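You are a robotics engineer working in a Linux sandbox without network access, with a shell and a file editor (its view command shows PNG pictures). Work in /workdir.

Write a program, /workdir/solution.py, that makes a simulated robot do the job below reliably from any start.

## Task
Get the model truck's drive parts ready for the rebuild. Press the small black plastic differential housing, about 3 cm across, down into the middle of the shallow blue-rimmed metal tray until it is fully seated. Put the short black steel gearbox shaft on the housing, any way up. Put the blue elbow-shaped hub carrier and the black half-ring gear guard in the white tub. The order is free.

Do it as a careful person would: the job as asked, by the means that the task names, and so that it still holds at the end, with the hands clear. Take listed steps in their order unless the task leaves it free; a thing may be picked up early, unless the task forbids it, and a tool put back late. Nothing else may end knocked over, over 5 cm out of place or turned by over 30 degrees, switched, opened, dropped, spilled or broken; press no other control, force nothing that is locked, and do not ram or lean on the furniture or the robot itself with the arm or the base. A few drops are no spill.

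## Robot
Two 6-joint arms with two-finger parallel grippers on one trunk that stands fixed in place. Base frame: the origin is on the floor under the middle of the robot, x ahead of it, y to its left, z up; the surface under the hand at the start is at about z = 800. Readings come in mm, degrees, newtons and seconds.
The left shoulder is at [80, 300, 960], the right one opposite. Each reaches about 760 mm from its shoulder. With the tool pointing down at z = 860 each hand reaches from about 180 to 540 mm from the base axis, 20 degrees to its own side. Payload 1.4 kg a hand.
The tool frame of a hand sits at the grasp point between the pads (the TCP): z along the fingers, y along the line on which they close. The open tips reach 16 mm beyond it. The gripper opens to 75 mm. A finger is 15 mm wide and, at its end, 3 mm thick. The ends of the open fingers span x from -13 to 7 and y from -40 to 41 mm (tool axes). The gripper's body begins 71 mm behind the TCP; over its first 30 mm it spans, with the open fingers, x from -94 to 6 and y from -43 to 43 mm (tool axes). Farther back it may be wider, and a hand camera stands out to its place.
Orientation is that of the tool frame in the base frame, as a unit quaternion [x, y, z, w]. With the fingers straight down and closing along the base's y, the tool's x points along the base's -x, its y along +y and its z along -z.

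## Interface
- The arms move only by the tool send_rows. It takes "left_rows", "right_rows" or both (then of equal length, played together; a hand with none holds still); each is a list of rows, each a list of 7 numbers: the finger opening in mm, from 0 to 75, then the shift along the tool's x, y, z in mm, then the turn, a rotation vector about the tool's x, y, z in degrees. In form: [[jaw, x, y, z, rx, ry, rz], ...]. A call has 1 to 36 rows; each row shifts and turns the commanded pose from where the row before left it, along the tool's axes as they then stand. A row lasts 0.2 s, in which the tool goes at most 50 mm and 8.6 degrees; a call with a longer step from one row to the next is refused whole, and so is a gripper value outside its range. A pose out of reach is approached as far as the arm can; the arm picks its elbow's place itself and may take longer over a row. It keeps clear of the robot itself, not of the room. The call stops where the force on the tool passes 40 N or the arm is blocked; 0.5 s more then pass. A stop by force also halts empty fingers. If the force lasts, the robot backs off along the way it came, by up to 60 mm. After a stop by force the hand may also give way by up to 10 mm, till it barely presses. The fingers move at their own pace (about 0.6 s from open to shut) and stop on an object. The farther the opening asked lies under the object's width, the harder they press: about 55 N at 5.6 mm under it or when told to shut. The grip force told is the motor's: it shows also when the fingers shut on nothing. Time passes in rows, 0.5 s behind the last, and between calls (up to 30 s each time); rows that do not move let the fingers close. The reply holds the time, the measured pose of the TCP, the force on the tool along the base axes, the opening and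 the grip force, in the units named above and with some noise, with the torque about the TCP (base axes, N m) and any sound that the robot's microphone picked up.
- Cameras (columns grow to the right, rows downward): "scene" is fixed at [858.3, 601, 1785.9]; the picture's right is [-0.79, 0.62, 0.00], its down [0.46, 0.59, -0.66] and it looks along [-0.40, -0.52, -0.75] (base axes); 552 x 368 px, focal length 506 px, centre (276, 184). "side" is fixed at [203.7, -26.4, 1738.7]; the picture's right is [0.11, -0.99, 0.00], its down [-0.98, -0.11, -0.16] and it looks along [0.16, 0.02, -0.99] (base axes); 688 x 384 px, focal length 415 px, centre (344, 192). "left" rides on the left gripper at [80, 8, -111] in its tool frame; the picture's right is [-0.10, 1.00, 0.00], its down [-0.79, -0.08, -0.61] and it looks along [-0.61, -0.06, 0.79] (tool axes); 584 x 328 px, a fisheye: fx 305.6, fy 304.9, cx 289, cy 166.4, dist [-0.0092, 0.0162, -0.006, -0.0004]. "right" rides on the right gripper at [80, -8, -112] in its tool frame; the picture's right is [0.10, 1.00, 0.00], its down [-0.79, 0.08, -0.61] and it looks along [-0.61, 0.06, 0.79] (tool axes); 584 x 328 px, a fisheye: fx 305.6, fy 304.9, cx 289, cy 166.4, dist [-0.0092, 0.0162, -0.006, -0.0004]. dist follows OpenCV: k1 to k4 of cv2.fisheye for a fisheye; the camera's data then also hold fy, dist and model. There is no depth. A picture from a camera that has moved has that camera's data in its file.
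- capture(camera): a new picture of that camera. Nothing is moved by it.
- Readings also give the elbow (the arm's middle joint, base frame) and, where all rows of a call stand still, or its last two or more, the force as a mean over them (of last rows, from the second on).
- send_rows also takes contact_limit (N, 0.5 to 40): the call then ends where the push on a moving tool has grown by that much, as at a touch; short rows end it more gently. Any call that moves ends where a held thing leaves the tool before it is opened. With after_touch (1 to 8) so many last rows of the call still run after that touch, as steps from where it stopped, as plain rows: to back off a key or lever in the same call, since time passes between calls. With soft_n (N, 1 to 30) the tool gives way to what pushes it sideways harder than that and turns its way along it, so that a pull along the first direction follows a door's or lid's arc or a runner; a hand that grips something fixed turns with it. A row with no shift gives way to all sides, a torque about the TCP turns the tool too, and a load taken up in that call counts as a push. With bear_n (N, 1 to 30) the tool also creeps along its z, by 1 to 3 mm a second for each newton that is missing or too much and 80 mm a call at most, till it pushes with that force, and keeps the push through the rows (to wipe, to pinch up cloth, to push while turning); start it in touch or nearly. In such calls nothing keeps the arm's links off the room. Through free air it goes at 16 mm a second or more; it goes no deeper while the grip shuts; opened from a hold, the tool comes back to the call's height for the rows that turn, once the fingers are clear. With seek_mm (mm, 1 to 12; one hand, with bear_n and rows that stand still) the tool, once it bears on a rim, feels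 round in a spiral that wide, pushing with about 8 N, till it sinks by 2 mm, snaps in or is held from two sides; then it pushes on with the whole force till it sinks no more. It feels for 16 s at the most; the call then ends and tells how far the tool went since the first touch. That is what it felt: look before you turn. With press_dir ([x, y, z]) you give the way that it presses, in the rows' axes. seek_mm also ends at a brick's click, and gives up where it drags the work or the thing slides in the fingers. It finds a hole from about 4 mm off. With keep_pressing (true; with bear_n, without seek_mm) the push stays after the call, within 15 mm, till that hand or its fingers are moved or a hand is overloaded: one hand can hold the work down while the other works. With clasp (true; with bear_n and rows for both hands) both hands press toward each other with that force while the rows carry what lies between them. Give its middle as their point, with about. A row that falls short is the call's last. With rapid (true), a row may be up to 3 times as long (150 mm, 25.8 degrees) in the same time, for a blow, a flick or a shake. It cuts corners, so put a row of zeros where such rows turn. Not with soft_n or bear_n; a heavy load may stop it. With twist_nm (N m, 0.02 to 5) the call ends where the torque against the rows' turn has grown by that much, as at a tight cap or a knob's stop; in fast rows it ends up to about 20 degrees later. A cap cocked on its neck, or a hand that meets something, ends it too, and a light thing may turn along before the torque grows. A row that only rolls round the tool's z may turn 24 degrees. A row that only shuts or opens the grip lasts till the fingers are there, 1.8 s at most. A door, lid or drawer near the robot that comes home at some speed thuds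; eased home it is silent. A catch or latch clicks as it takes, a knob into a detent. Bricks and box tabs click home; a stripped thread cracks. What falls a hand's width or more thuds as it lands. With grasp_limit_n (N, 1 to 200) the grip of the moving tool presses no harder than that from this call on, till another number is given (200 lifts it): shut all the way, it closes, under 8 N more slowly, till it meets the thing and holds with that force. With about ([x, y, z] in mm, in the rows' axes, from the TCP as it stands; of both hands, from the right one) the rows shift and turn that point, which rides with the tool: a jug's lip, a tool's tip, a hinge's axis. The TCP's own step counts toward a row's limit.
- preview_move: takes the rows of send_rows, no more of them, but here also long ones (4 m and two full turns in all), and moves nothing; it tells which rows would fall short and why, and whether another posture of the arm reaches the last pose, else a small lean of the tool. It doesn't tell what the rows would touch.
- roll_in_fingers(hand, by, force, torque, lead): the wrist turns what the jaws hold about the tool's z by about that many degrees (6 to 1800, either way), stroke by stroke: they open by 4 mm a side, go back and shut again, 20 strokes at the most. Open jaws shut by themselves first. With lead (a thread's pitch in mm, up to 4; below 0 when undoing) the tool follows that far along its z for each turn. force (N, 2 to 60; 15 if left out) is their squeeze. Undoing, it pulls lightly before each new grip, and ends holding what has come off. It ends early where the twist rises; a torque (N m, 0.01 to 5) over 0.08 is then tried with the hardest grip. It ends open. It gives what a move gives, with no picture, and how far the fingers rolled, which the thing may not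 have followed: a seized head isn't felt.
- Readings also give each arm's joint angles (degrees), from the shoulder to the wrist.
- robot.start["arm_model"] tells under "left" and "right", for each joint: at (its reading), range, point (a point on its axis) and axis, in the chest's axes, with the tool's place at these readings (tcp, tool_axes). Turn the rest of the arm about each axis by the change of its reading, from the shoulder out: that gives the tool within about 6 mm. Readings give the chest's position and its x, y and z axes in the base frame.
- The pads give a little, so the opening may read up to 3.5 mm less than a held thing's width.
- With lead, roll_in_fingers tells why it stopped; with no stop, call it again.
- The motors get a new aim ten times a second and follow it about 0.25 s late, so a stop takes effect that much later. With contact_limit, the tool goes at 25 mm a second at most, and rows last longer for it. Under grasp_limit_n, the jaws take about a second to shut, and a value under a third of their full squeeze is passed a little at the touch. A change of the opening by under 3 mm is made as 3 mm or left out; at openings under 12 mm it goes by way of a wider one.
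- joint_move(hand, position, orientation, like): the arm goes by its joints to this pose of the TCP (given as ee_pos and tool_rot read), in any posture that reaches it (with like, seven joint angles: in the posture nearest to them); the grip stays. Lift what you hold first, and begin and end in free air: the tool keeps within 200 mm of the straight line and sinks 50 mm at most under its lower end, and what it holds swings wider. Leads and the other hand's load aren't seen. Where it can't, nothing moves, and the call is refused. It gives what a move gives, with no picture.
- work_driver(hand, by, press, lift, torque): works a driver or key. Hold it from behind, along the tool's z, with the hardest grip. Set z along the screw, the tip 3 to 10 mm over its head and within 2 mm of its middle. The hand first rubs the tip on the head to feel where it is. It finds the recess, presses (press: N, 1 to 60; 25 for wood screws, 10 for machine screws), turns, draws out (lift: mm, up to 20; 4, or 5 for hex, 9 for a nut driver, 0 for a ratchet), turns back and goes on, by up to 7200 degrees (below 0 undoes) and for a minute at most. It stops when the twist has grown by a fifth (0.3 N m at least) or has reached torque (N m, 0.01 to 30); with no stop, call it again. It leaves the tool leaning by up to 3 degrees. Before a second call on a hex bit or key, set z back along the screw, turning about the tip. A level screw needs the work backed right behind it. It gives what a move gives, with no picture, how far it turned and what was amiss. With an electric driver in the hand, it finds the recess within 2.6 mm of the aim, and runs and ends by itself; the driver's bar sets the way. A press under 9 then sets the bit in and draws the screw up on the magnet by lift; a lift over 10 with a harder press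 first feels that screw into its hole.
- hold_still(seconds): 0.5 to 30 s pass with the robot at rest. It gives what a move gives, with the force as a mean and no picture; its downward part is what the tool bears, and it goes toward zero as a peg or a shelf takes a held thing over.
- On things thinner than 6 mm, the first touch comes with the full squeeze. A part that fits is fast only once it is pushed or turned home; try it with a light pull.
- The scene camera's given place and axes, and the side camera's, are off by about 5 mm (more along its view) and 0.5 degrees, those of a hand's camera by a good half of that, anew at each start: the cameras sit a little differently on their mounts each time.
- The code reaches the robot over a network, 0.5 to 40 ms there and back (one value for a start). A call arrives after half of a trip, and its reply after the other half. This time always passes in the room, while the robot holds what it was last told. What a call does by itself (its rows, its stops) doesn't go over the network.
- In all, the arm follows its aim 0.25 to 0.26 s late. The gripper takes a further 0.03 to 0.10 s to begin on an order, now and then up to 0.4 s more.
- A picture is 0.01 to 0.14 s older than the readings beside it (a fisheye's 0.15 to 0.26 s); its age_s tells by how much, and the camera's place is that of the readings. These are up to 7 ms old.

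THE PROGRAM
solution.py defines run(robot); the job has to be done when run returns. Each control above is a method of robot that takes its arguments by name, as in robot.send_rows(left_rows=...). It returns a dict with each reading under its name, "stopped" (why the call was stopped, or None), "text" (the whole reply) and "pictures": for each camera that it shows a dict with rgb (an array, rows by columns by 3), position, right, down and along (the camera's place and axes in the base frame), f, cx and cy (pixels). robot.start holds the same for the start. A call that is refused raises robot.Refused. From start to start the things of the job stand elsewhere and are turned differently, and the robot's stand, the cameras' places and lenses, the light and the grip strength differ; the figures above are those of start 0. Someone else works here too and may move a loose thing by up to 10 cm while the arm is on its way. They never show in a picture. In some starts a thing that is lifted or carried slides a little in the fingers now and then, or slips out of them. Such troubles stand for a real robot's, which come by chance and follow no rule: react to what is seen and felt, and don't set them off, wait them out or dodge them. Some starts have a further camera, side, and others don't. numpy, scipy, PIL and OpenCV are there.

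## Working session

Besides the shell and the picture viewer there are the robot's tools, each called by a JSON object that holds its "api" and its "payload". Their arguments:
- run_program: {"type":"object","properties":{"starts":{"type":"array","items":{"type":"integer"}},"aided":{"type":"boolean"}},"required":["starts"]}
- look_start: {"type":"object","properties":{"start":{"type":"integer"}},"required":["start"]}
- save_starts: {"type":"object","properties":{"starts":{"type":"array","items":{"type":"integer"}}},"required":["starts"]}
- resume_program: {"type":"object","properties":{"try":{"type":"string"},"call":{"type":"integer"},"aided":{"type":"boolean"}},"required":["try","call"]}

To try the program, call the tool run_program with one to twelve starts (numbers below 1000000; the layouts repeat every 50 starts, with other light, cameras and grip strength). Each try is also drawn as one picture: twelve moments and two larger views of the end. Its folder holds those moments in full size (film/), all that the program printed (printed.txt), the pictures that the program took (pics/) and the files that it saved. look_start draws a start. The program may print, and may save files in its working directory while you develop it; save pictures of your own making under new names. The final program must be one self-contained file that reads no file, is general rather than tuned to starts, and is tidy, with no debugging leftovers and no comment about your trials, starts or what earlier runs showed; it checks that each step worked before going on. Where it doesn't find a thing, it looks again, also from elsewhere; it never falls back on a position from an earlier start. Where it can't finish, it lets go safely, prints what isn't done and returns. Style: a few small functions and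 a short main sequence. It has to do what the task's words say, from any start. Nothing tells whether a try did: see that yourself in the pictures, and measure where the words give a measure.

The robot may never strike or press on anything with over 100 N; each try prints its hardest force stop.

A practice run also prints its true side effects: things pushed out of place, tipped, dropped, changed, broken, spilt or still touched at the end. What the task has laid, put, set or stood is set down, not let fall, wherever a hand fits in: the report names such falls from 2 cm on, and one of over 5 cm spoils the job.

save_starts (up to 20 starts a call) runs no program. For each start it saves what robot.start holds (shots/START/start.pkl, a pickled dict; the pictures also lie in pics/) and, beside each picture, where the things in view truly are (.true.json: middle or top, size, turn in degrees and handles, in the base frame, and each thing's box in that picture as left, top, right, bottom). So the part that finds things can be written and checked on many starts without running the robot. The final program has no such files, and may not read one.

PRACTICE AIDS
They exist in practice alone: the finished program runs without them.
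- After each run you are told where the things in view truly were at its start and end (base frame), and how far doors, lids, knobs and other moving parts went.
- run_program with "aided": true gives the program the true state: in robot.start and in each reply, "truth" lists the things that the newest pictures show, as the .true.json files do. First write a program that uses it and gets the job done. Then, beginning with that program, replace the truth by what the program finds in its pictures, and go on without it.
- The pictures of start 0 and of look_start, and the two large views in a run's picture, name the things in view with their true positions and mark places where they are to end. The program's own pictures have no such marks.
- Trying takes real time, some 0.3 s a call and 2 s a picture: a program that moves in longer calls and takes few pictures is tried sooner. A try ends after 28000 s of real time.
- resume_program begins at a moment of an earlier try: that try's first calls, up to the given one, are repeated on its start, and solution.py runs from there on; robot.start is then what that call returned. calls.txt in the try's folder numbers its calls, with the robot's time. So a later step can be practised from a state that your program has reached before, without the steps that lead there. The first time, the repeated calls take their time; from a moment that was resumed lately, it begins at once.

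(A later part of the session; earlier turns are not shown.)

{"api": "run_program", "payload": {"starts": [50,51,53,54,55,56,57,58,60,61,62,63], "aided": true}}

```text
start 50: the program ran to its end; ended at 540 s after 243 calls; force stops 0; side effects: none; picture: runs/053_start50/film.png
truly, at the start (base frame, mm): differential housing middle [308.0, 60.0, 806.0], turned -121.0 degrees; blue parts tray top [520.0, 27.0, 802.0], turned -20.0 degrees; gearbox shaft middle [403.0, 73.0, 805.0], turned 139.0 degrees; blue hub carrier middle [429.0, -18.0, 808.0], turned -157.0 degrees; screw tub middle [581.0, -79.0, 834.0], turned 176.0 degrees; gear guard middle [534.0, 135.0, 810.0], turned 102.0 degrees; 8 mm socket screw middle [565.0, 324.0, 804.0], turned -90.0 degrees; swollen battery pack middle [575.0, -300.0, 815.0], turned -85.0 degrees; wire offcut middle [580.0, 265.0, 804.0], turned -90.0 degrees; outer pack socket middle [626.0, 308.0, 806.0], turned -16.0 degrees; wire offcut middle [620.0, 246.0, 804.0], turned -90.0 degrees; black battery lead middle [643.0, 386.0, 852.0]; red battery lead middle [649.0, 384.0, 853.0]; wire offcut middle [562.0, 511.0, 804.0], turned -90.0 degrees; slanted shim middle [675.0, 360.0, 804.0], turned -108.0 degrees; wide wedge shim middle [681.0, 343.0, 804.0], turned -90.0 degrees
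truly, at the end (base frame, mm): differential housing middle [520.0, 28.0, 808.0], turned 118.0 degrees; blue parts tray top [520.0, 27.0, 802.0], turned -20.0 degrees; gearbox shaft middle [518.0, 32.0, 820.0], turned -41.0 degrees; blue hub carrier middle [571.0, -82.0, 818.0], turned 180.0 degrees; screw tub middle [575.0, -85.0, 834.0], turned 177.0 degrees; gear guard middle [594.0, -70.0, 813.0], turned -87.0 degrees; 8 mm socket screw middle [565.0, 324.0, 804.0], turned -90.0 degrees; swollen battery pack middle [575.0, -300.0, 815.0], turned -85.0 degrees; wire offcut middle [580.0, 265.0, 804.0], turned -90.0 degrees; black battery lead middle [643.0, 386.0, 852.0]; red battery lead middle [649.0, 384.0, 853.0]; black power lead middle [644.0, 484.0, 873.0]; outer pack socket middle [626.0, 308.0, 806.0], turned -16.0 degrees; red power lead middle [649.0, 477.0, 877.0]; wire offcut middle [620.0, 246.0, 804.0], turned -90.0 degrees; outer battery door middle [616.0, 557.0, 818.0], turned to 90.0 degrees (shut 0.0, open 90.0)
truly, parts that move: front right wheel hub turns from 0 (shut) to 360 (open) degrees: 0 at the start, 0 to 0 on the way, 0 at the end; steering wheel turns from -35 (shut) to 35 (open) degrees: -0 at the start, -0 to -0 on the way, -0 at the end; transmitter power switch slides from 0 (shut) to 8 (open) mm: 0 at the start, 0 to 0 on the way, 0 at the end; throttle trigger slides from 0 (shut) to 12 (open) mm: -0 at the start, -0 to -0 on the way, -0 at the end; outer battery door turns from 0 (shut) to 90 (open) degrees: 90 at the start, 90 to 90 on the way, 90 at the end; front outer door latch turns from 0 (shut) to 90 (open) degrees: 0 at the start, 0 to 0 on the way, 0 at the end

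start 51: the program ran to its end; ended at 462 s after 215 calls; force stops 0; side effects: none; picture: runs/053_start51/film.png
truly, at the start (base frame, mm): differential housing middle [507.0, 160.0, 806.0], turned -72.0 degrees; blue parts tray top [587.0, -18.0, 802.0], turned -153.0 degrees; gearbox shaft middle [394.0, 32.0, 805.0], turned 19.0 degrees; blue hub carrier middle [412.0, -72.0, 808.0], turned -132.0 degrees; screw tub middle [580.0, -150.0, 834.0], turned -90.0 degrees; gear guard middle [619.0, 130.0, 810.0], turned -134.0 degrees; swollen battery pack middle [625.0, -300.0, 815.0], turned -85.0 degrees; front right wheel hub middle [617.0, 409.0, 854.0], turned to 0.0 degrees (shut 0.0, open 360.0); wire offcut middle [630.0, 265.0, 804.0], turned -90.0 degrees; wire offcut middle [670.0, 246.0, 804.0], turned -90.0 degrees; outer pack socket middle [676.0, 308.0, 806.0], turned -16.0 degrees; balance plug middle [658.0, 438.0, 847.0], turned -90.0 degrees; black battery lead middle [693.0, 386.0, 852.0]; red battery lead middle [699.0, 384.0, 853.0]; slanted shim middle [725.0, 360.0, 804.0], turned -108.0 degrees; wide wedge shim middle [731.0, 343.0, 804.0], turned -90.0 degrees
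truly, at the end (base frame, mm): differential housing middle [587.0, -18.0, 808.0], turned -177.0 degrees; blue parts tray top [587.0, -18.0, 802.0], turned -153.0 degrees; gearbox shaft middle [581.0, -15.0, 819.0], turned 23.0 degrees; blue hub carrier middle [589.0, -137.0, 812.0], turned -159.0 degrees; screw tub middle [580.0, -150.0, 834.0], turned -90.0 degrees; gear guard middle [561.0, -143.0, 813.0], turned 109.0 degrees; front right wheel hub middle [617.0, 409.0, 854.0], turned to 0.0 degrees (shut 0.0, open 360.0); swollen battery pack middle [625.0, -300.0, 815.0], turned -85.0 degrees; balance plug middle [658.0, 438.0, 847.0], turned -90.0 degrees; wire offcut middle [630.0, 265.0, 804.0], turned -90.0 degrees; black battery lead middle [693.0, 386.0, 852.0]; black power lead middle [694.0, 484.0, 873.0]; red battery lead middle [699.0, 384.0, 853.0]; outer pack socket middle [676.0, 308.0, 806.0], turned -16.0 degrees; red power lead middle [699.0, 477.0, 877.0]; front outer door latch middle [692.0, 497.0, 869.0], turned to 0.0 degrees (shut 0.0, open 90.0)
truly, parts that move: front right wheel hub turns from 0 (shut) to 360 (open) degrees: 0 at the start, 0 to 0 on the way, 0 at the end; steering wheel turns from -35 (shut) to 35 (open) degrees: -0 at the start, -0 to -0 on the way, -0 at the end; front outer door latch turns from 0 (shut) to 90 (open) degrees: 0 at the start, 0 to 0 on the way, 0 at the end; outer battery door turns from 0 (shut) to 90 (open) degrees: 90 at the start, 90 to 90 on the way, 90 at the end; transmitter power switch slides from 0 (shut) to 8 (open) mm: 0 at the start, 0 to 0 on the way, 0 at the end; throttle trigger slides from 0 (shut) to 12 (open) mm: -0 at the start, -0 to -0 on the way, -0 at the end

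start 53: the program ran to its end; ended at 466 s after 218 calls; force stops 0; side effects: none; picture: runs/053_start53/film.png
truly, at the start (base frame, mm): differential housing middle [378.0, 99.0, 806.0], turned -85.0 degrees; blue parts tray top [586.0, 137.0, 802.0], turned 67.0 degrees; gearbox shaft middle [340.0, -143.0, 805.0], turned -96.0 degrees; blue hub carrier middle [290.0, 78.0, 808.0], turned -68.0 degrees; screw tub middle [594.0, -110.0, 834.0], turned -180.0 degrees; gear guard middle [608.0, 40.0, 810.0], turned 155.0 degrees; swollen battery pack middle [575.0, -300.0, 815.0], turned -85.0 degrees; front right wheel hub middle [567.0, 409.0, 854.0], turned to 0.0 degrees (shut 0.0, open 360.0); wire offcut middle [580.0, 265.0, 804.0], turned -90.0 degrees; outer pack socket middle [626.0, 308.0, 806.0], turned -16.0 degrees; wire offcut middle [620.0, 246.0, 804.0], turned -90.0 degrees; black battery lead middle [643.0, 386.0, 852.0]; blue parts tray middle [583.0, 136.0, 806.0], turned 87.0 degrees; red battery lead middle [649.0, 384.0, 853.0]; wire offcut middle [562.0, 511.0, 804.0], turned -90.0 degrees; slanted shim middle [675.0, 360.0, 804.0], turned -108.0 degrees
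truly, at the end (base frame, mm): differential housing middle [586.0, 138.0, 808.0], turned -148.0 degrees; blue parts tray top [586.0, 138.0, 802.0], turned 68.0 degrees; gearbox shaft middle [581.0, 138.0, 819.0], turned 52.0 degrees; blue hub carrier middle [584.0, -115.0, 817.0], turned 150.0 degrees; screw tub middle [594.0, -110.0, 834.0], turned 179.0 degrees; gear guard middle [607.0, -95.0, 813.0], turned 132.0 degrees; front right wheel hub middle [567.0, 409.0, 854.0], turned to 0.0 degrees (shut 0.0, open 360.0); 8 mm socket screw middle [565.0, 324.0, 804.0], turned -90.0 degrees; swollen battery pack middle [575.0, -300.0, 815.0], turned -85.0 degrees; wire offcut middle [580.0, 265.0, 804.0], turned -90.0 degrees; black battery lead middle [643.0, 386.0, 852.0]; red battery lead middle [649.0, 384.0, 853.0]; outer pack socket middle [626.0, 308.0, 806.0], turned -16.0 degrees; red power lead middle [649.0, 477.0, 877.0]; wire offcut middle [620.0, 246.0, 804.0], turned -90.0 degrees; outer battery door middle [616.0, 557.0, 818.0], turned to 90.0 degrees (shut 0.0, open 90.0)
truly, parts that move: front right wheel hub turns from 0 (shut) to 360 (open) degrees: 0 at the start, 0 to 0 on the way, 0 at the end; steering wheel turns from -35 (shut) to 35 (open) degrees: -0 at the start, -0 to -0 on the way, -0 at the end; transmitter power switch slides from 0 (shut) to 8 (open) mm: 0 at the start, 0 to 0 on the way, 0 at the end; outer battery door turns from 0 (shut) to 90 (open) degrees: 90 at the start, 90 to 90 on the way, 90 at the end; throttle trigger slides from 0 (shut) to 12 (open) mm: -0 at the start, -0 to -0 on the way, -0 at the end

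start 54: the program ran to its end; ended at 369 s after 178 calls; force stops 0; side effects: none; picture: runs/053_start54/film.png
truly, at the start (base frame, mm): differential housing middle [410.0, -48.0, 806.0], turned -29.0 degrees; blue parts tray top [614.0, 39.0, 802.0], turned -108.0 degrees; gearbox shaft middle [470.0, -63.0, 805.0], turned -160.0 degrees; blue hub carrier middle [352.0, -23.0, 808.0], turned 61.0 degrees; screw tub middle [530.0, -150.0, 834.0], turned -90.0 degrees; gear guard middle [515.0, 123.0, 810.0], turned 93.0 degrees; swollen battery pack middle [575.0, -300.0, 815.0], turned -85.0 degrees; wire offcut middle [580.0, 265.0, 804.0], turned -90.0 degrees; front right wheel hub middle [567.0, 409.0, 854.0], turned to 0.0 degrees (shut 0.0, open 360.0); outer pack socket middle [626.0, 308.0, 806.0], turned -16.0 degrees; wire offcut middle [620.0, 246.0, 804.0], turned -90.0 degrees; black battery lead middle [643.0, 386.0, 852.0]; red battery lead middle [649.0, 384.0, 853.0]; wire offcut middle [562.0, 511.0, 804.0], turned -90.0 degrees; slanted shim middle [675.0, 360.0, 804.0], turned -108.0 degrees; wide wedge shim middle [681.0, 343.0, 804.0], turned -90.0 degrees
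truly, at the end (base frame, mm): differential housing middle [615.0, 35.0, 808.0], turned 28.0 degrees; blue parts tray top [614.0, 38.0, 802.0], turned -110.0 degrees; gearbox shaft middle [618.0, 35.0, 819.0], turned -132.0 degrees; blue hub carrier middle [524.0, -158.0, 813.0], turned 21.0 degrees; screw tub middle [530.0, -150.0, 834.0], turned -90.0 degrees; gear guard middle [548.0, -140.0, 813.0], turned 99.0 degrees; swollen battery pack middle [575.0, -300.0, 815.0], turned -85.0 degrees; wire offcut middle [580.0, 265.0, 804.0], turned -90.0 degrees; black battery lead middle [643.0, 386.0, 852.0]; red battery lead middle [649.0, 384.0, 853.0]; black power lead middle [644.0, 484.0, 873.0]; outer pack socket middle [626.0, 308.0, 806.0], turned -16.0 degrees; red power lead middle [649.0, 477.0, 877.0]; wire offcut middle [620.0, 246.0, 804.0], turned -90.0 degrees; red power lead middle [657.0, 506.0, 884.0]; outer battery door middle [616.0, 557.0, 818.0], turned to 90.0 degrees (shut 0.0, open 90.0)
truly, parts that move: front right wheel hub turns from 0 (shut) to 360 (open) degrees: 0 at the start, 0 to 0 on the way, 0 at the end; steering wheel turns from -35 (shut) to 35 (open) degrees: -0 at the start, -0 to -0 on the way, -0 at the end; transmitter power switch slides from 0 (shut) to 8 (open) mm: 0 at the start, 0 to 0 on the way, 0 at the end; throttle trigger slides from 0 (shut) to 12 (open) mm: -0 at the start, -0 to -0 on the way, -0 at the end; outer battery door turns from 0 (shut) to 90 (open) degrees: 90 at the start, 90 to 90 on the way, 90 at the end

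start 55: the program ran to its end; ended at 455 s after 210 calls; force stops 0; side effects: none; picture: runs/053_start55/film.png
truly, at the start (base frame, mm): differential housing middle [327.0, 98.0, 806.0], turned -144.0 degrees; blue parts tray top [515.0, 116.0, 802.0], turned -118.0 degrees; gearbox shaft middle [403.0, -125.0, 805.0], turned 116.0 degrees; blue hub carrier middle [356.0, -72.0, 808.0], turned -84.0 degrees; screw tub middle [570.0, -98.0, 834.0], turned 95.0 degrees; gear guard middle [600.0, 102.0, 810.0], turned -97.0 degrees; swollen battery pack middle [575.0, -250.0, 815.0], turned -85.0 degrees; 8 mm socket screw middle [565.0, 374.0, 804.0], turned -90.0 degrees; wire offcut middle [580.0, 315.0, 804.0], turned -90.0 degrees; front right wheel hub middle [567.0, 459.0, 854.0], turned to 0.0 degrees (shut 0.0, open 360.0); blue parts tray middle [519.0, 116.0, 806.0], turned -98.0 degrees; wire offcut middle [620.0, 296.0, 804.0], turned -90.0 degrees; outer pack socket middle [626.0, 358.0, 806.0], turned -16.0 degrees; black battery lead middle [643.0, 436.0, 852.0]; red battery lead middle [649.0, 434.0, 853.0]; slanted shim middle [675.0, 410.0, 804.0], turned -108.0 degrees
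truly, at the end (base frame, mm): differential housing middle [514.0, 117.0, 808.0], turned -161.0 degrees; blue parts tray top [516.0, 116.0, 802.0], turned -118.0 degrees; gearbox shaft middle [508.0, 118.0, 819.0], turned 41.0 degrees; blue hub carrier middle [544.0, -110.0, 812.0], turned -160.0 degrees; screw tub middle [565.0, -101.0, 834.0], turned 95.0 degrees; gear guard middle [578.0, -113.0, 813.0], turned -83.0 degrees; front right wheel hub middle [567.0, 459.0, 854.0], turned to 0.0 degrees (shut 0.0, open 360.0); 8 mm socket screw middle [565.0, 374.0, 804.0], turned -90.0 degrees; wire offcut middle [580.0, 315.0, 804.0], turned -90.0 degrees; swollen battery pack middle [575.0, -250.0, 815.0], turned -85.0 degrees; outer pack socket middle [626.0, 358.0, 806.0], turned -16.0 degrees; black battery lead middle [643.0, 436.0, 852.0]; red battery lead middle [649.0, 434.0, 853.0]; wire offcut middle [620.0, 296.0, 804.0], turned -90.0 degrees; black power lead middle [644.0, 534.0, 873.0]; blue parts tray middle [519.0, 116.0, 806.0], turned -98.0 degrees
truly, parts that move: front right wheel hub turns from 0 (shut) to 360 (open) degrees: 0 at the start, 0 to 0 on the way, 0 at the end; steering wheel turns from -35 (shut) to 35 (open) degrees: -0 at the start, -0 to -0 on the way, -0 at the end; transmitter power switch slides from 0 (shut) to 8 (open) mm: 0 at the start, 0 to 0 on the way, 0 at the end; throttle trigger slides from 0 (shut) to 12 (open) mm: -0 at the start, -0 to -0 on the way, -0 at the end; front outer door latch turns from 0 (shut) to 90 (open) degrees: 0 at the start, 0 to 0 on the way, 0 at the end

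start 56: the program ran to its end; ended at 509 s after 225 calls; force stops 0; side effects: none; picture: runs/053_start56/film.png
truly, at the start (base frame, mm): differential housing middle [448.0, 55.0, 806.0], turned -152.0 degrees; blue parts tray top [590.0, 63.0, 802.0], turned -157.0 degrees; gearbox shaft middle [372.0, -107.0, 805.0], turned 164.0 degrees; blue hub carrier middle [400.0, -39.0, 808.0], turned 12.0 degrees; screw tub middle [578.0, -78.0, 834.0], turned -98.0 degrees; gear guard middle [600.0, 175.0, 810.0], turned -147.0 degrees; swollen battery pack middle [575.0, -250.0, 815.0], turned -85.0 degrees; 8 mm socket screw middle [565.0, 374.0, 804.0], turned -90.0 degrees; wire offcut middle [580.0, 315.0, 804.0], turned -90.0 degrees; wire offcut middle [620.0, 296.0, 804.0], turned -90.0 degrees; outer pack socket middle [626.0, 358.0, 806.0], turned -16.0 degrees; black battery lead middle [643.0, 436.0, 852.0]; balance plug middle [608.0, 488.0, 847.0], turned -90.0 degrees; red battery lead middle [649.0, 434.0, 853.0]; open tin of tip tinner middle [695.0, -265.0, 805.0], turned -90.0 degrees; slanted shim middle [675.0, 410.0, 804.0], turned -108.0 degrees
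truly, at the end (base frame, mm): differential housing middle [593.0, 61.0, 808.0], turned -179.0 degrees; blue parts tray top [590.0, 62.0, 802.0], turned -157.0 degrees; gearbox shaft middle [589.0, 65.0, 819.0], turned 22.0 degrees; blue hub carrier middle [603.0, -80.0, 812.0], turned -65.0 degrees; screw tub middle [578.0, -78.0, 834.0], turned -98.0 degrees; gear guard middle [562.0, -71.0, 813.0], turned 107.0 degrees; wire offcut middle [580.0, 315.0, 804.0], turned -90.0 degrees; swollen battery pack middle [575.0, -250.0, 815.0], turned -85.0 degrees; balance plug middle [608.0, 488.0, 847.0], turned -90.0 degrees; wire offcut middle [562.0, 561.0, 804.0], turned -90.0 degrees; outer pack socket middle [626.0, 358.0, 806.0], turned -16.0 degrees; black battery lead middle [643.0, 436.0, 852.0]; wire offcut middle [620.0, 296.0, 804.0], turned -90.0 degrees; red battery lead middle [649.0, 434.0, 853.0]; black power lead middle [644.0, 534.0, 873.0]; red power lead middle [649.0, 527.0, 877.0]
truly, parts that move: front right wheel hub turns from 0 (shut) to 360 (open) degrees: 0 at the start, 0 to 0 on the way, 0 at the end; steering wheel turns from -35 (shut) to 35 (open) degrees: -0 at the start, -0 to -0 on the way, -0 at the end; transmitter power switch slides from 0 (shut) to 8 (open) mm: 0 at the start, 0 to 0 on the way, 0 at the end; throttle trigger slides from 0 (shut) to 12 (open) mm: -0 at the start, -0 to -0 on the way, -0 at the end; outer battery door turns from 0 (shut) to 90 (open) degrees: 90 at the start, 90 to 90 on the way, 90 at the end

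start 57: the program ran to its end; ended at 452 s after 201 calls; force stops 0; side effects: none; picture: runs/053_start57/film.png
truly, at the start (base frame, mm): differential housing middle [399.0, 143.0, 806.0], turned 97.0 degrees; blue parts tray top [519.0, 3.0, 802.0], turned -60.0 degrees; gearbox shaft middle [417.0, -89.0, 805.0], turned -129.0 degrees; blue hub carrier middle [406.0, -188.0, 808.0], turned -36.0 degrees; screw tub middle [543.0, -185.0, 834.0], turned -47.0 degrees; gear guard middle [615.0, 19.0, 810.0], turned -134.0 degrees; front right wheel hub middle [567.0, 359.0, 854.0], turned to 0.0 degrees (shut 0.0, open 360.0); 8 mm socket screw middle [565.0, 274.0, 804.0], turned -90.0 degrees; swollen battery pack middle [575.0, -350.0, 815.0], turned -85.0 degrees; wire offcut middle [580.0, 215.0, 804.0], turned -90.0 degrees; outer pack socket middle [626.0, 258.0, 806.0], turned -16.0 degrees; black battery lead middle [643.0, 336.0, 852.0]; red battery lead middle [649.0, 334.0, 853.0]; wire offcut middle [620.0, 196.0, 804.0], turned -90.0 degrees; black power lead middle [644.0, 434.0, 873.0]; red power lead middle [649.0, 427.0, 877.0]
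truly, at the end (base frame, mm): differential housing middle [521.0, 4.0, 808.0], turned 79.0 degrees; blue parts tray top [520.0, 3.0, 802.0], turned -60.0 degrees; gearbox shaft middle [523.0, 6.0, 819.0], turned -81.0 degrees; blue hub carrier middle [534.0, -177.0, 812.0], turned -48.0 degrees; screw tub middle [543.0, -185.0, 834.0], turned -47.0 degrees; gear guard middle [562.0, -200.0, 813.0], turned -88.0 degrees; front right wheel hub middle [567.0, 359.0, 854.0], turned to 0.0 degrees (shut 0.0, open 360.0); swollen battery pack middle [575.0, -350.0, 815.0], turned -85.0 degrees; 8 mm socket screw middle [565.0, 274.0, 804.0], turned -90.0 degrees; black power lead middle [644.0, 434.0, 873.0]; red power lead middle [649.0, 427.0, 877.0]; outer battery door middle [616.0, 507.0, 818.0], turned to 90.0 degrees (shut 0.0, open 90.0); black battery lead middle [643.0, 336.0, 852.0]; wire offcut middle [580.0, 215.0, 804.0], turned -90.0 degrees; red battery lead middle [649.0, 334.0, 853.0]; black power lead middle [653.0, 466.0, 876.0]
truly, parts that move: front right wheel hub turns from 0 (shut) to 360 (open) degrees: 0 at the start, 0 to 0 on the way, 0 at the end; steering wheel turns from -35 (shut) to 35 (open) degrees: -0 at the start, -0 to -0 on the way, -0 at the end; outer battery door turns from 0 (shut) to 90 (open) degrees: 90 at the start, 90 to 90 on the way, 90 at the end; transmitter power switch slides from 0 (shut) to 8 (open) mm: 0 at the start, 0 to 0 on the way, 0 at the end; throttle trigger slides from 0 (shut) to 12 (open) mm: -0 at the start, -0 to -0 on the way, -0 at the end; front outer door latch turns from 0 (shut) to 90 (open) degrees: 0 at the start, 0 to 0 on the way, 0 at the end

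start 58: the program ran to its end; ended at 532 s after 238 calls; force stops 0; side effects: none; picture: runs/053_start58/film.png
truly, at the start (base frame, mm): differential housing middle [386.0, -59.0, 806.0], turned 5.0 degrees; blue parts tray top [585.0, 5.0, 802.0], turned 64.0 degrees; gearbox shaft middle [462.0, -2.0, 805.0], turned 61.0 degrees; blue hub carrier middle [330.0, -97.0, 808.0], turned 67.0 degrees; screw tub middle [498.0, -156.0, 834.0], turned 160.0 degrees; gear guard middle [483.0, 116.0, 810.0], turned 26.0 degrees; front right wheel hub middle [517.0, 359.0, 854.0], turned to 0.0 degrees (shut 0.0, open 360.0); 8 mm socket screw middle [515.0, 274.0, 804.0], turned -90.0 degrees; swollen battery pack middle [525.0, -350.0, 815.0], turned -85.0 degrees; wire offcut middle [530.0, 215.0, 804.0], turned -90.0 degrees; outer pack socket middle [576.0, 258.0, 806.0], turned -16.0 degrees; black battery lead middle [593.0, 336.0, 852.0]; red battery lead middle [599.0, 334.0, 853.0]; wire offcut middle [512.0, 461.0, 804.0], turned -90.0 degrees; wire offcut middle [570.0, 196.0, 804.0], turned -90.0 degrees; black power lead middle [594.0, 434.0, 873.0]
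truly, at the end (base frame, mm): differential housing middle [583.0, 7.0, 808.0], turned 34.0 degrees; blue parts tray top [582.0, 8.0, 802.0], turned 65.0 degrees; gearbox shaft middle [587.0, 6.0, 819.0], turned -127.0 degrees; blue hub carrier middle [472.0, -138.0, 812.0], turned 172.0 degrees; screw tub middle [497.0, -156.0, 834.0], turned 161.0 degrees; gear guard middle [519.0, -169.0, 813.0], turned -67.0 degrees; front right wheel hub middle [517.0, 359.0, 854.0], turned to 0.0 degrees (shut 0.0, open 360.0); swollen battery pack middle [525.0, -350.0, 815.0], turned -85.0 degrees; black power lead middle [594.0, 434.0, 873.0]; front outer door latch middle [592.0, 447.0, 869.0], turned to 0.0 degrees (shut 0.0, open 90.0); red power lead middle [599.0, 427.0, 877.0]; black battery lead middle [593.0, 336.0, 852.0]; outer battery door middle [566.0, 507.0, 818.0], turned to 90.0 degrees (shut 0.0, open 90.0); red battery lead middle [599.0, 334.0, 853.0]; red power lead middle [607.0, 456.0, 884.0]; black power lead middle [603.0, 466.0, 876.0]
truly, parts that move: front right wheel hub turns from 0 (shut) to 360 (open) degrees: 0 at the start, 0 to 0 on the way, 0 at the end; steering wheel turns from -35 (shut) to 35 (open) degrees: -0 at the start, -0 to -0 on the way, -0 at the end; front outer door latch turns from 0 (shut) to 90 (open) degrees: 0 at the start, 0 to 0 on the way, 0 at the end; outer battery door turns from 0 (shut) to 90 (open) degrees: 90 at the start, 90 to 90 on the way, 90 at the end; transmitter power switch slides from 0 (shut) to 8 (open) mm: 0 at the start, 0 to 0 on the way, 0 at the end; throttle trigger slides from 0 (shut) to 12 (open) mm: -0 at the start, -0 to -0 on the way, -0 at the end

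start 60: the program ran to its end; ended at 462 s after 218 calls; force stops 0; side effects: none; picture: runs/053_start60/film.png
truly, at the start (base frame, mm): differential housing middle [421.0, 105.0, 806.0], turned -19.0 degrees; blue parts tray top [520.0, 60.0, 802.0], turned -83.0 degrees; gearbox shaft middle [349.0, -160.0, 805.0], turned 111.0 degrees; blue hub carrier middle [323.0, -37.0, 808.0], turned -106.0 degrees; screw tub middle [585.0, -96.0, 834.0], turned 100.0 degrees; gear guard middle [574.0, 174.0, 810.0], turned -22.0 degrees; 8 mm socket screw middle [565.0, 324.0, 804.0], turned -90.0 degrees; swollen battery pack middle [575.0, -300.0, 815.0], turned -85.0 degrees; wire offcut middle [580.0, 265.0, 804.0], turned -90.0 degrees; outer pack socket middle [626.0, 308.0, 806.0], turned -16.0 degrees; wire offcut middle [620.0, 246.0, 804.0], turned -90.0 degrees; black battery lead middle [643.0, 386.0, 852.0]; red battery lead middle [649.0, 384.0, 853.0]; wire offcut middle [562.0, 511.0, 804.0], turned -90.0 degrees; blue parts tray middle [523.0, 62.0, 806.0], turned -63.0 degrees; slanted shim middle [675.0, 360.0, 804.0], turned -108.0 degrees
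truly, at the end (base frame, mm): differential housing middle [523.0, 57.0, 808.0], turned 54.0 degrees; blue parts tray top [520.0, 60.0, 802.0], turned -83.0 degrees; gearbox shaft middle [526.0, 58.0, 819.0], turned -107.0 degrees; blue hub carrier middle [567.0, -105.0, 812.0], turned -155.0 degrees; screw tub middle [585.0, -96.0, 834.0], turned 100.0 degrees; gear guard middle [602.0, -106.0, 813.0], turned -70.0 degrees; 8 mm socket screw middle [565.0, 324.0, 804.0], turned -90.0 degrees; swollen battery pack middle [575.0, -300.0, 815.0], turned -85.0 degrees; wire offcut middle [580.0, 265.0, 804.0], turned -90.0 degrees; black battery lead middle [643.0, 386.0, 852.0]; red battery lead middle [649.0, 384.0, 853.0]; black power lead middle [644.0, 484.0, 873.0]; outer pack socket middle [626.0, 308.0, 806.0], turned -16.0 degrees; red power lead middle [649.0, 477.0, 877.0]; wire offcut middle [620.0, 246.0, 804.0], turned -90.0 degrees; red power lead middle [657.0, 506.0, 884.0]
truly, parts that move: front right wheel hub turns from 0 (shut) to 360 (open) degrees: 0 at the start, 0 to 0 on the way, 0 at the end; steering wheel turns from -35 (shut) to 35 (open) degrees: -0 at the start, -0 to -0 on the way, -0 at the end; transmitter power switch slides from 0 (shut) to 8 (open) mm: 0 at the start, 0 to 0 on the way, 0 at the end; throttle trigger slides from 0 (shut) to 12 (open) mm: -0 at the start, -0 to -0 on the way, -0 at the end; outer battery door turns from 0 (shut) to 90 (open) degrees: 90 at the start, 90 to 90 on the way, 90 at the end

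start 61: the program ran to its end; ended at 426 s after 197 calls; force stops 0; side effects: none; picture: runs/053_start61/film.png
truly, at the start (base frame, mm): differential housing middle [265.0, 22.0, 806.0], turned -23.0 degrees; blue parts tray top [561.0, -36.0, 802.0], turned -161.0 degrees; gearbox shaft middle [336.0, 2.0, 805.0], turned 88.0 degrees; blue hub carrier middle [387.0, -29.0, 808.0], turned -65.0 degrees; screw tub middle [509.0, -191.0, 834.0], turned 2.0 degrees; gear guard middle [514.0, 86.0, 810.0], turned 103.0 degrees; front right wheel hub middle [517.0, 359.0, 854.0], turned to 0.0 degrees (shut 0.0, open 360.0); 8 mm socket screw middle [515.0, 274.0, 804.0], turned -90.0 degrees; swollen battery pack middle [525.0, -350.0, 815.0], turned -85.0 degrees; wire offcut middle [530.0, 215.0, 804.0], turned -90.0 degrees; outer pack socket middle [576.0, 258.0, 806.0], turned -16.0 degrees; black battery lead middle [593.0, 336.0, 852.0]; red battery lead middle [599.0, 334.0, 853.0]; wire offcut middle [512.0, 461.0, 804.0], turned -90.0 degrees; black power lead middle [594.0, 434.0, 873.0]; red power lead middle [599.0, 427.0, 877.0]
truly, at the end (base frame, mm): differential housing middle [564.0, -36.0, 808.0], turned -127.0 degrees; blue parts tray top [561.0, -36.0, 802.0], turned -161.0 degrees; gearbox shaft middle [561.0, -37.0, 819.0], turned 72.0 degrees; blue hub carrier middle [504.0, -214.0, 812.0], turned -6.0 degrees; screw tub middle [509.0, -191.0, 834.0], turned 2.0 degrees; gear guard middle [515.0, -173.0, 813.0], turned 121.0 degrees; swollen battery pack middle [525.0, -350.0, 815.0], turned -85.0 degrees; black battery lead middle [593.0, 336.0, 852.0]; outer battery door middle [566.0, 507.0, 818.0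], turned to 90.0 degrees (shut 0.0, open 90.0); red battery lead middle [599.0, 334.0, 853.0]; wire offcut middle [530.0, 215.0, 804.0], turned -90.0 degrees; outer pack socket middle [576.0, 258.0, 806.0], turned -16.0 degrees; wire offcut middle [570.0, 196.0, 804.0], turned -90.0 degrees; slanted shim middle [625.0, 310.0, 804.0], turned -108.0 degrees; wide wedge shim middle [631.0, 293.0, 804.0], turned -90.0 degrees; open tin of tip tinner middle [645.0, -365.0, 805.0], turned -90.0 degrees
truly, parts that move: front right wheel hub turns from 0 (shut) to 360 (open) degrees: 0 at the start, 0 to 0 on the way, 0 at the end; steering wheel turns from -35 (shut) to 35 (open) degrees: -0 at the start, -0 to -0 on the way, -0 at the end; transmitter power switch slides from 0 (shut) to 8 (open) mm: 0 at the start, 0 to 0 on the way, 0 at the end; outer battery door turns from 0 (shut) to 90 (open) degrees: 90 at the start, 90 to 90 on the way, 90 at the end; rear outer door latch turns from 0 (shut) to 90 (open) degrees: 0 at the start, 0 to 0 on the way, 0 at the end; rear right wheel hub turns from 0 (shut) to 360 (open) degrees: 0 at the start, 0 to 0 on the way, 0 at the end; throttle trigger slides from 0 (shut) to 12 (open) mm: -0 at the start, -0 to -0 on the way, -0 at the end

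start 62: the program ran to its end; ended at 452 s after 199 calls; force stops 0; side effects: none; picture: runs/053_start62/film.png
truly, at the start (base frame, mm): differential housing middle [442.0, 211.0, 806.0], turned -131.0 degrees; blue parts tray top [556.0, 55.0, 802.0], turned -179.0 degrees; gearbox shaft middle [330.0, 13.0, 805.0], turned 83.0 degrees; blue hub carrier middle [285.0, 69.0, 808.0], turned -124.0 degrees; screw tub middle [533.0, -123.0, 834.0], turned -90.0 degrees; gear guard middle [608.0, 136.0, 810.0], turned -51.0 degrees; swollen battery pack middle [575.0, -300.0, 815.0], turned -85.0 degrees; wire offcut middle [580.0, 265.0, 804.0], turned -90.0 degrees; front right wheel hub middle [567.0, 409.0, 854.0], turned to 0.0 degrees (shut 0.0, open 360.0); outer pack socket middle [626.0, 308.0, 806.0], turned -16.0 degrees; wire offcut middle [620.0, 246.0, 804.0], turned -90.0 degrees; black battery lead middle [643.0, 386.0, 852.0]; red battery lead middle [649.0, 384.0, 853.0]; wire offcut middle [562.0, 511.0, 804.0], turned -90.0 degrees; slanted shim middle [675.0, 360.0, 804.0], turned -108.0 degrees; wide wedge shim middle [681.0, 343.0, 804.0], turned -90.0 degrees
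truly, at the end (base frame, mm): differential housing middle [555.0, 56.0, 808.0], turned 165.0 degrees; blue parts tray top [555.0, 57.0, 802.0], turned -179.0 degrees; gearbox shaft middle [552.0, 60.0, 819.0], turned 9.0 degrees; blue hub carrier middle [539.0, -99.0, 813.0], turned -179.0 degrees; screw tub middle [533.0, -123.0, 834.0], turned -90.0 degrees; gear guard middle [550.0, -139.0, 813.0], turned -71.0 degrees; front right wheel hub middle [567.0, 409.0, 854.0], turned to 0.0 degrees (shut 0.0, open 360.0); 8 mm socket screw middle [565.0, 324.0, 804.0], turned -90.0 degrees; swollen battery pack middle [575.0, -300.0, 815.0], turned -85.0 degrees; wire offcut middle [580.0, 265.0, 804.0], turned -90.0 degrees; black battery lead middle [643.0, 386.0, 852.0]; red battery lead middle [649.0, 384.0, 853.0]; black power lead middle [644.0, 484.0, 873.0]; outer pack socket middle [626.0, 308.0, 806.0], turned -16.0 degrees; red power lead middle [649.0, 477.0, 877.0]; wire offcut middle [620.0, 246.0, 804.0], turned -90.0 degrees
truly, parts that move: front right wheel hub turns from 0 (shut) to 360 (open) degrees: 0 at the start, 0 to 0 on the way, 0 at the end; steering wheel turns from -35 (shut) to 35 (open) degrees: -0 at the start, -0 to -0 on the way, -0 at the end; transmitter power switch slides from 0 (shut) to 8 (open) mm: 0 at the start, 0 to 0 on the way, 0 at the end; outer battery door turns from 0 (shut) to 90 (open) degrees: 90 at the start, 90 to 90 on the way, 90 at the end; throttle trigger slides from 0 (shut) to 12 (open) mm: -0 at the start, -0 to -0 on the way, -0 at the end

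start 63: the program ran to its end; ended at 505 s after 223 calls; force stops 0; side effects: none; picture: runs/053_start63/film.png
truly, at the start (base frame, mm): differential housing middle [440.0, 26.0, 806.0], turned -27.0 degrees; blue parts tray top [662.0, -75.0, 802.0], turned -176.0 degrees; gearbox shaft middle [517.0, 16.0, 805.0], turned -80.0 degrees; blue hub carrier middle [417.0, -43.0, 808.0], turned 160.0 degrees; screw tub middle [580.0, -200.0, 834.0], turned -90.0 degrees; gear guard middle [585.0, 125.0, 810.0], turned 67.0 degrees; front right wheel hub middle [617.0, 359.0, 854.0], turned to 0.0 degrees (shut 0.0, open 360.0); swollen battery pack middle [625.0, -350.0, 815.0], turned -85.0 degrees; wire offcut middle [630.0, 215.0, 804.0], turned -90.0 degrees; outer pack socket middle [676.0, 258.0, 806.0], turned -16.0 degrees; black battery lead middle [693.0, 336.0, 852.0]; red battery lead middle [699.0, 334.0, 853.0]; 12 mm socket screw middle [612.0, 517.0, 804.0], turned -90.0 degrees; black power lead middle [694.0, 434.0, 873.0]; red power lead middle [699.0, 427.0, 877.0]; front outer door latch middle [692.0, 447.0, 869.0], turned to 0.0 degrees (shut 0.0, open 90.0)
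truly, at the end (base frame, mm): differential housing middle [664.0, -73.0, 808.0], turned -141.0 degrees; blue parts tray top [664.0, -74.0, 802.0], turned -176.0 degrees; gearbox shaft middle [661.0, -73.0, 819.0], turned 48.0 degrees; blue hub carrier middle [584.0, -180.0, 813.0], turned -109.0 degrees; screw tub middle [580.0, -200.0, 834.0], turned -90.0 degrees; gear guard middle [596.0, -213.0, 813.0], turned -54.0 degrees; swollen battery pack middle [625.0, -350.0, 815.0], turned -85.0 degrees; 8 mm socket screw middle [615.0, 274.0, 804.0], turned -90.0 degrees; wire offcut middle [630.0, 215.0, 804.0], turned -90.0 degrees; black power lead middle [694.0, 434.0, 873.0]; front outer door latch middle [692.0, 447.0, 869.0], turned to 0.0 degrees (shut 0.0, open 90.0); outer battery door middle [666.0, 507.0, 818.0], turned to 90.0 degrees (shut 0.0, open 90.0); red power lead middle [699.0, 427.0, 877.0]; black battery lead middle [693.0, 336.0, 852.0]; parts list middle [609.0, 620.0, 803.0], its own corners [[577.0, 651.0, 802.0], [574.0, 593.0, 802.0], [641.0, 589.0, 802.0], [644.0, 647.0, 802.0]], 100% lying open; red battery lead middle [699.0, 334.0, 853.0]
truly, parts that move: front right wheel hub turns from 0 (shut) to 360 (open) degrees: 0 at the start, 0 to 0 on the way, 0 at the end; front outer door latch turns from 0 (shut) to 90 (open) degrees: 0 at the start, 0 to 0 on the way, 0 at the end; steering wheel turns from -35 (shut) to 35 (open) degrees: -0 at the start, -0 to -0 on the way, -0 at the end; outer battery door turns from 0 (shut) to 90 (open) degrees: 90 at the start, 90 to 90 on the way, 90 at the end; transmitter power switch slides from 0 (shut) to 8 (open) mm: 0 at the start, 0 to 0 on the way, 0 at the end; throttle trigger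 slides from 0 (shut) to 12 (open) mm: -0 at the start, -0 to -0 on the way, -0 at the end
```

```bash
cd /workdir; python dev/brief.py 053
```

```text
053_start50: | b61>b86 g BAD(c74 guard 1.33) <the guard is not where it was> | b110>b42 g | b77>b30 <right arm: out of reach> | b91>b69 h- | b99>b43 P12 h(-0.3,0.9,2) | b78>b70 s- | b71>b32 s(3.3,2.3,13) seat0.21 t539
053_start51: | b35 <left arm: the guard has slipped out> | b48>b95 g | b85>b48 g 89 | b99>b51 c | b59>b46 P8 h(0.0,0.0,2) | b106>b37 s(6.5,1.0,12) seat0.40 t462
053_start53: | b32>b62 g | b75 <right arm: the carrier has shifted in the fingers> <right arm: the carrier has slipped out> | b96>b29 c | b91>b36 P13 h(0.0,0.0,2) BAD(c177 shaft 1.22) <the shaft is not where it was> | b52>b44 s(4.9,0.4,10) seat0.30 t465
053_start54: | b29>b76 g | b84>b54 c | b83>b38 P8 h(1.2,2.6,2) | b77>b44 s(2.9,0.1,11) seat0.44 t369
053_start55: | b42>b82 g | b74>b44 g | b95>b42 c | b100>b43 P18 h(0.1,-2.2,2) | b87>b68 s- | b69>b48 s(5.9,1.0,10) seat0.35 t454
053_start56: | b44>b103 g | b80>b37 g 4 <the guard cannot be brought to the tub> | b83>b38 c | b91>b37 P8 h(-2.4,2.1,2) | b89>b65 s- | b70>b43 s(5.7,-0.8,10) seat0.37 <the guard cannot be brought to the tub> <the guard cannot be brought to the tub> <The guard is NOT in its place.> t509
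053_start57: BAD(c56 guard 1.34) <the guard is not where it was> | b41>b73 g | b78>b54 g | b91>b42 c | b43>b48 P10 h(-0.4,1.4,2) | b91>b41 s(2.8,-0.2,11) seat0.47 t451
053_start58: | b32>b80 g | b100 <right arm: the carrier has slipped out> | b107 <right arm: the carrier has shifted in the fingers> <right arm: the carrier has slipped out> | b107>b57 c | b86>b34 P8 h(-0.5,-1.3,2) | b53>b85 s- | b91>b42 s(4.1,-1.0,11) seat0.53 t531
053_start60: | b45>b82 g | b88>b44 g | b102>b39 c | b88>b47 P13 h(2.2,1.7,2) | b109>b76 s- | b82>b38 s(3.1,-0.2,11) seat0.41 t462
053_start61: | b38>b86 g | b67>b61 c | b99>b41 P10 h(-3.8,1.3,2) | b81>b74 s- | b98>b44 s(3.1,-0.2,11) seat0.36 t426
053_start62: | b40>b77 g | b76>b57 g | b67>b44 c | b104>b40 P12 h(0.0,1.0,2) | b88>b30 s(5.1,-0.1,10) seat0.30 t451
053_start63: | b51>b98 g | b95>b48 g | b88>b52 c | b65>b27 P8 h(-0.1,-1.0,2) | b32>b95 s- | b97>b34 s(2.9,-0.4,1) seat0.38 t504
```

```bash
cd /workdir; f(){ sed 's/  */ /g' | cut -c1-150; }; grep -B3 -A6 "in tub guard" runs/053_start56/trace.txt | f; echo; grep -B10 -A10 "out of reach" runs/053_start50/trace.txt | f; echo; for s in 51 53 58; do grep -B3 "has slipped\|has shifted" runs/053_start$s/trace.txt | grep -v "refit\|land" | f | cut -c1-90; done
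```

```text
c90 p31 placed b37 2.6 [ 0.3 -0.8 2.7 -4.2] tilt 0
c93 p31 released guard rel [ -5.7 -17. 4. -153. ] tilt 0.0
c100 p33 refit tub s 0.19 err [-1. -0.4 0. 0. ] tilt 0
c100 p33 in tub guard 4.2164726
c104 p35 search guard 0.35 None 
c109 p37 search guard 0.31 [698.5 -18.7 800. 330.8] err [ 136.5 51.3 -4. -138.2] tilt 0
c109 p37 PLAN guard inf left [-3.1 1.6 6.5 15. 38.3] 0 tub [-24. -6. 6. 140.]
the guard cannot be brought to the tub
c109 p37 PLAN carrier 4.5 right [-7. 13. 8. 90. 24.] 34 tub [ 18. -6. 6. 280.]
c112 p38 refit carrier s 0.12 err [-0.4 -1.5 -0. -0.6] tilt 0

c117 p40 lifted 30.4 [ 2. -0.3 -1.1 0.3] tilt 0
c117 p40 PLAN carrier 5.9 right [ -2.2 1. 7. -180. 31. ] 20 tub [ -6. -6. 12. 200.]
c119 p41 refit tub s 0.17 err [-1.5 -1. 0. 0. ] tilt 0
c122 p42 refit tub s 0.19 err [ 0.3 -0.7 0. 0. ] tilt 0
c124 p42 land [3.3 0.8 8.9]
c125 p42 land [3. 1.3 8.2]
c126 p42 land [3.6 1.9 8. ]
c128 p42 land [1.8 1.6 8.4]
c129 p42 land [1.8 1.1 7.6]
c129 p42 placed b30 30.4 [0.6 0.7 2.4 0.9] tilt 1
right arm: out of reach
c131 p42 PLAN housing 6.5 left [ 0. 1.5 4.5 180. 14.3] 0 None [360. 0. 800. 60.]
c135 p43 refit housing s 0.12 err [ 0.2 -0.1 0.1 -0.4] tilt 0
c137 p44 refit housing s 0.12 err [ 0.1 -0.3 0.5 -0.5] tilt 0
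c139 p45 refit housing s 0.13 err [-0.2 -0.3 1. -0.5] tilt 0
c141 p46 refit housing s 0.13 err [-0.6 -0.4 1.4 -0.5] tilt 0
c142 p46 land [ 0.3 0. -0.1]
c143 p46 gripped b91 13.9 [ 0.3 -0.1] [ 1.3 0.6 -1.4 0.6] tilt 0
c145 p47 lifted 13.9 [ 0.5 -0.3 -2.3 0.6] tilt 0
c145 p47 PLAN housing 6.3 left [ -0.3 1.5 4.4 -180. 14.3] 0 None [360. 0. 800. 60.]
c149 p47 land [-0.9 0.2 1.6]

c60 p25 gripped b35 3.6 [-0.5 -0. ] [ 5. -1.2 0.1 6.9] tilt 0
 ! 61 stopped in row 5 (left hand): the held thing left the tool; the commanded pose is no
left arm: the guard has slipped out
c88 p33 PLAN carrier 7.9 right [ -2.9 1. 7.2 -180. 31. ] 20 tub [-12. -6. 18. 200.]
 ! 92 stopped in row 3 (right hand): the held thing left the tool; the commanded pose is n
right arm: the carrier has shifted in the fingers
right arm: the carrier has slipped out
c88 p33 lifted 25.6 [-0.3 -0.9 -1.2 -0.5] tilt 0
c88 p33 PLAN carrier 5.4 right [ -7. 12.9 8.1 -90. 25.6] 10 tub [ -6. 6. 12. 100.]
 ! 89 stopped in row 5 (right hand): the held thing left the tool; the commanded pose is n
right arm: the carrier has slipped out
--
c103 p37 gripped b107 16.9 [-0.9 -0.9] [ 5.8 0.4 -10.8 1.5] tilt 89
 ! 104 stopped in row 5 (right hand): the held thing left the tool; the commanded pose is 
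right arm: the carrier has shifted in the fingers
right arm: the carrier has slipped out
```

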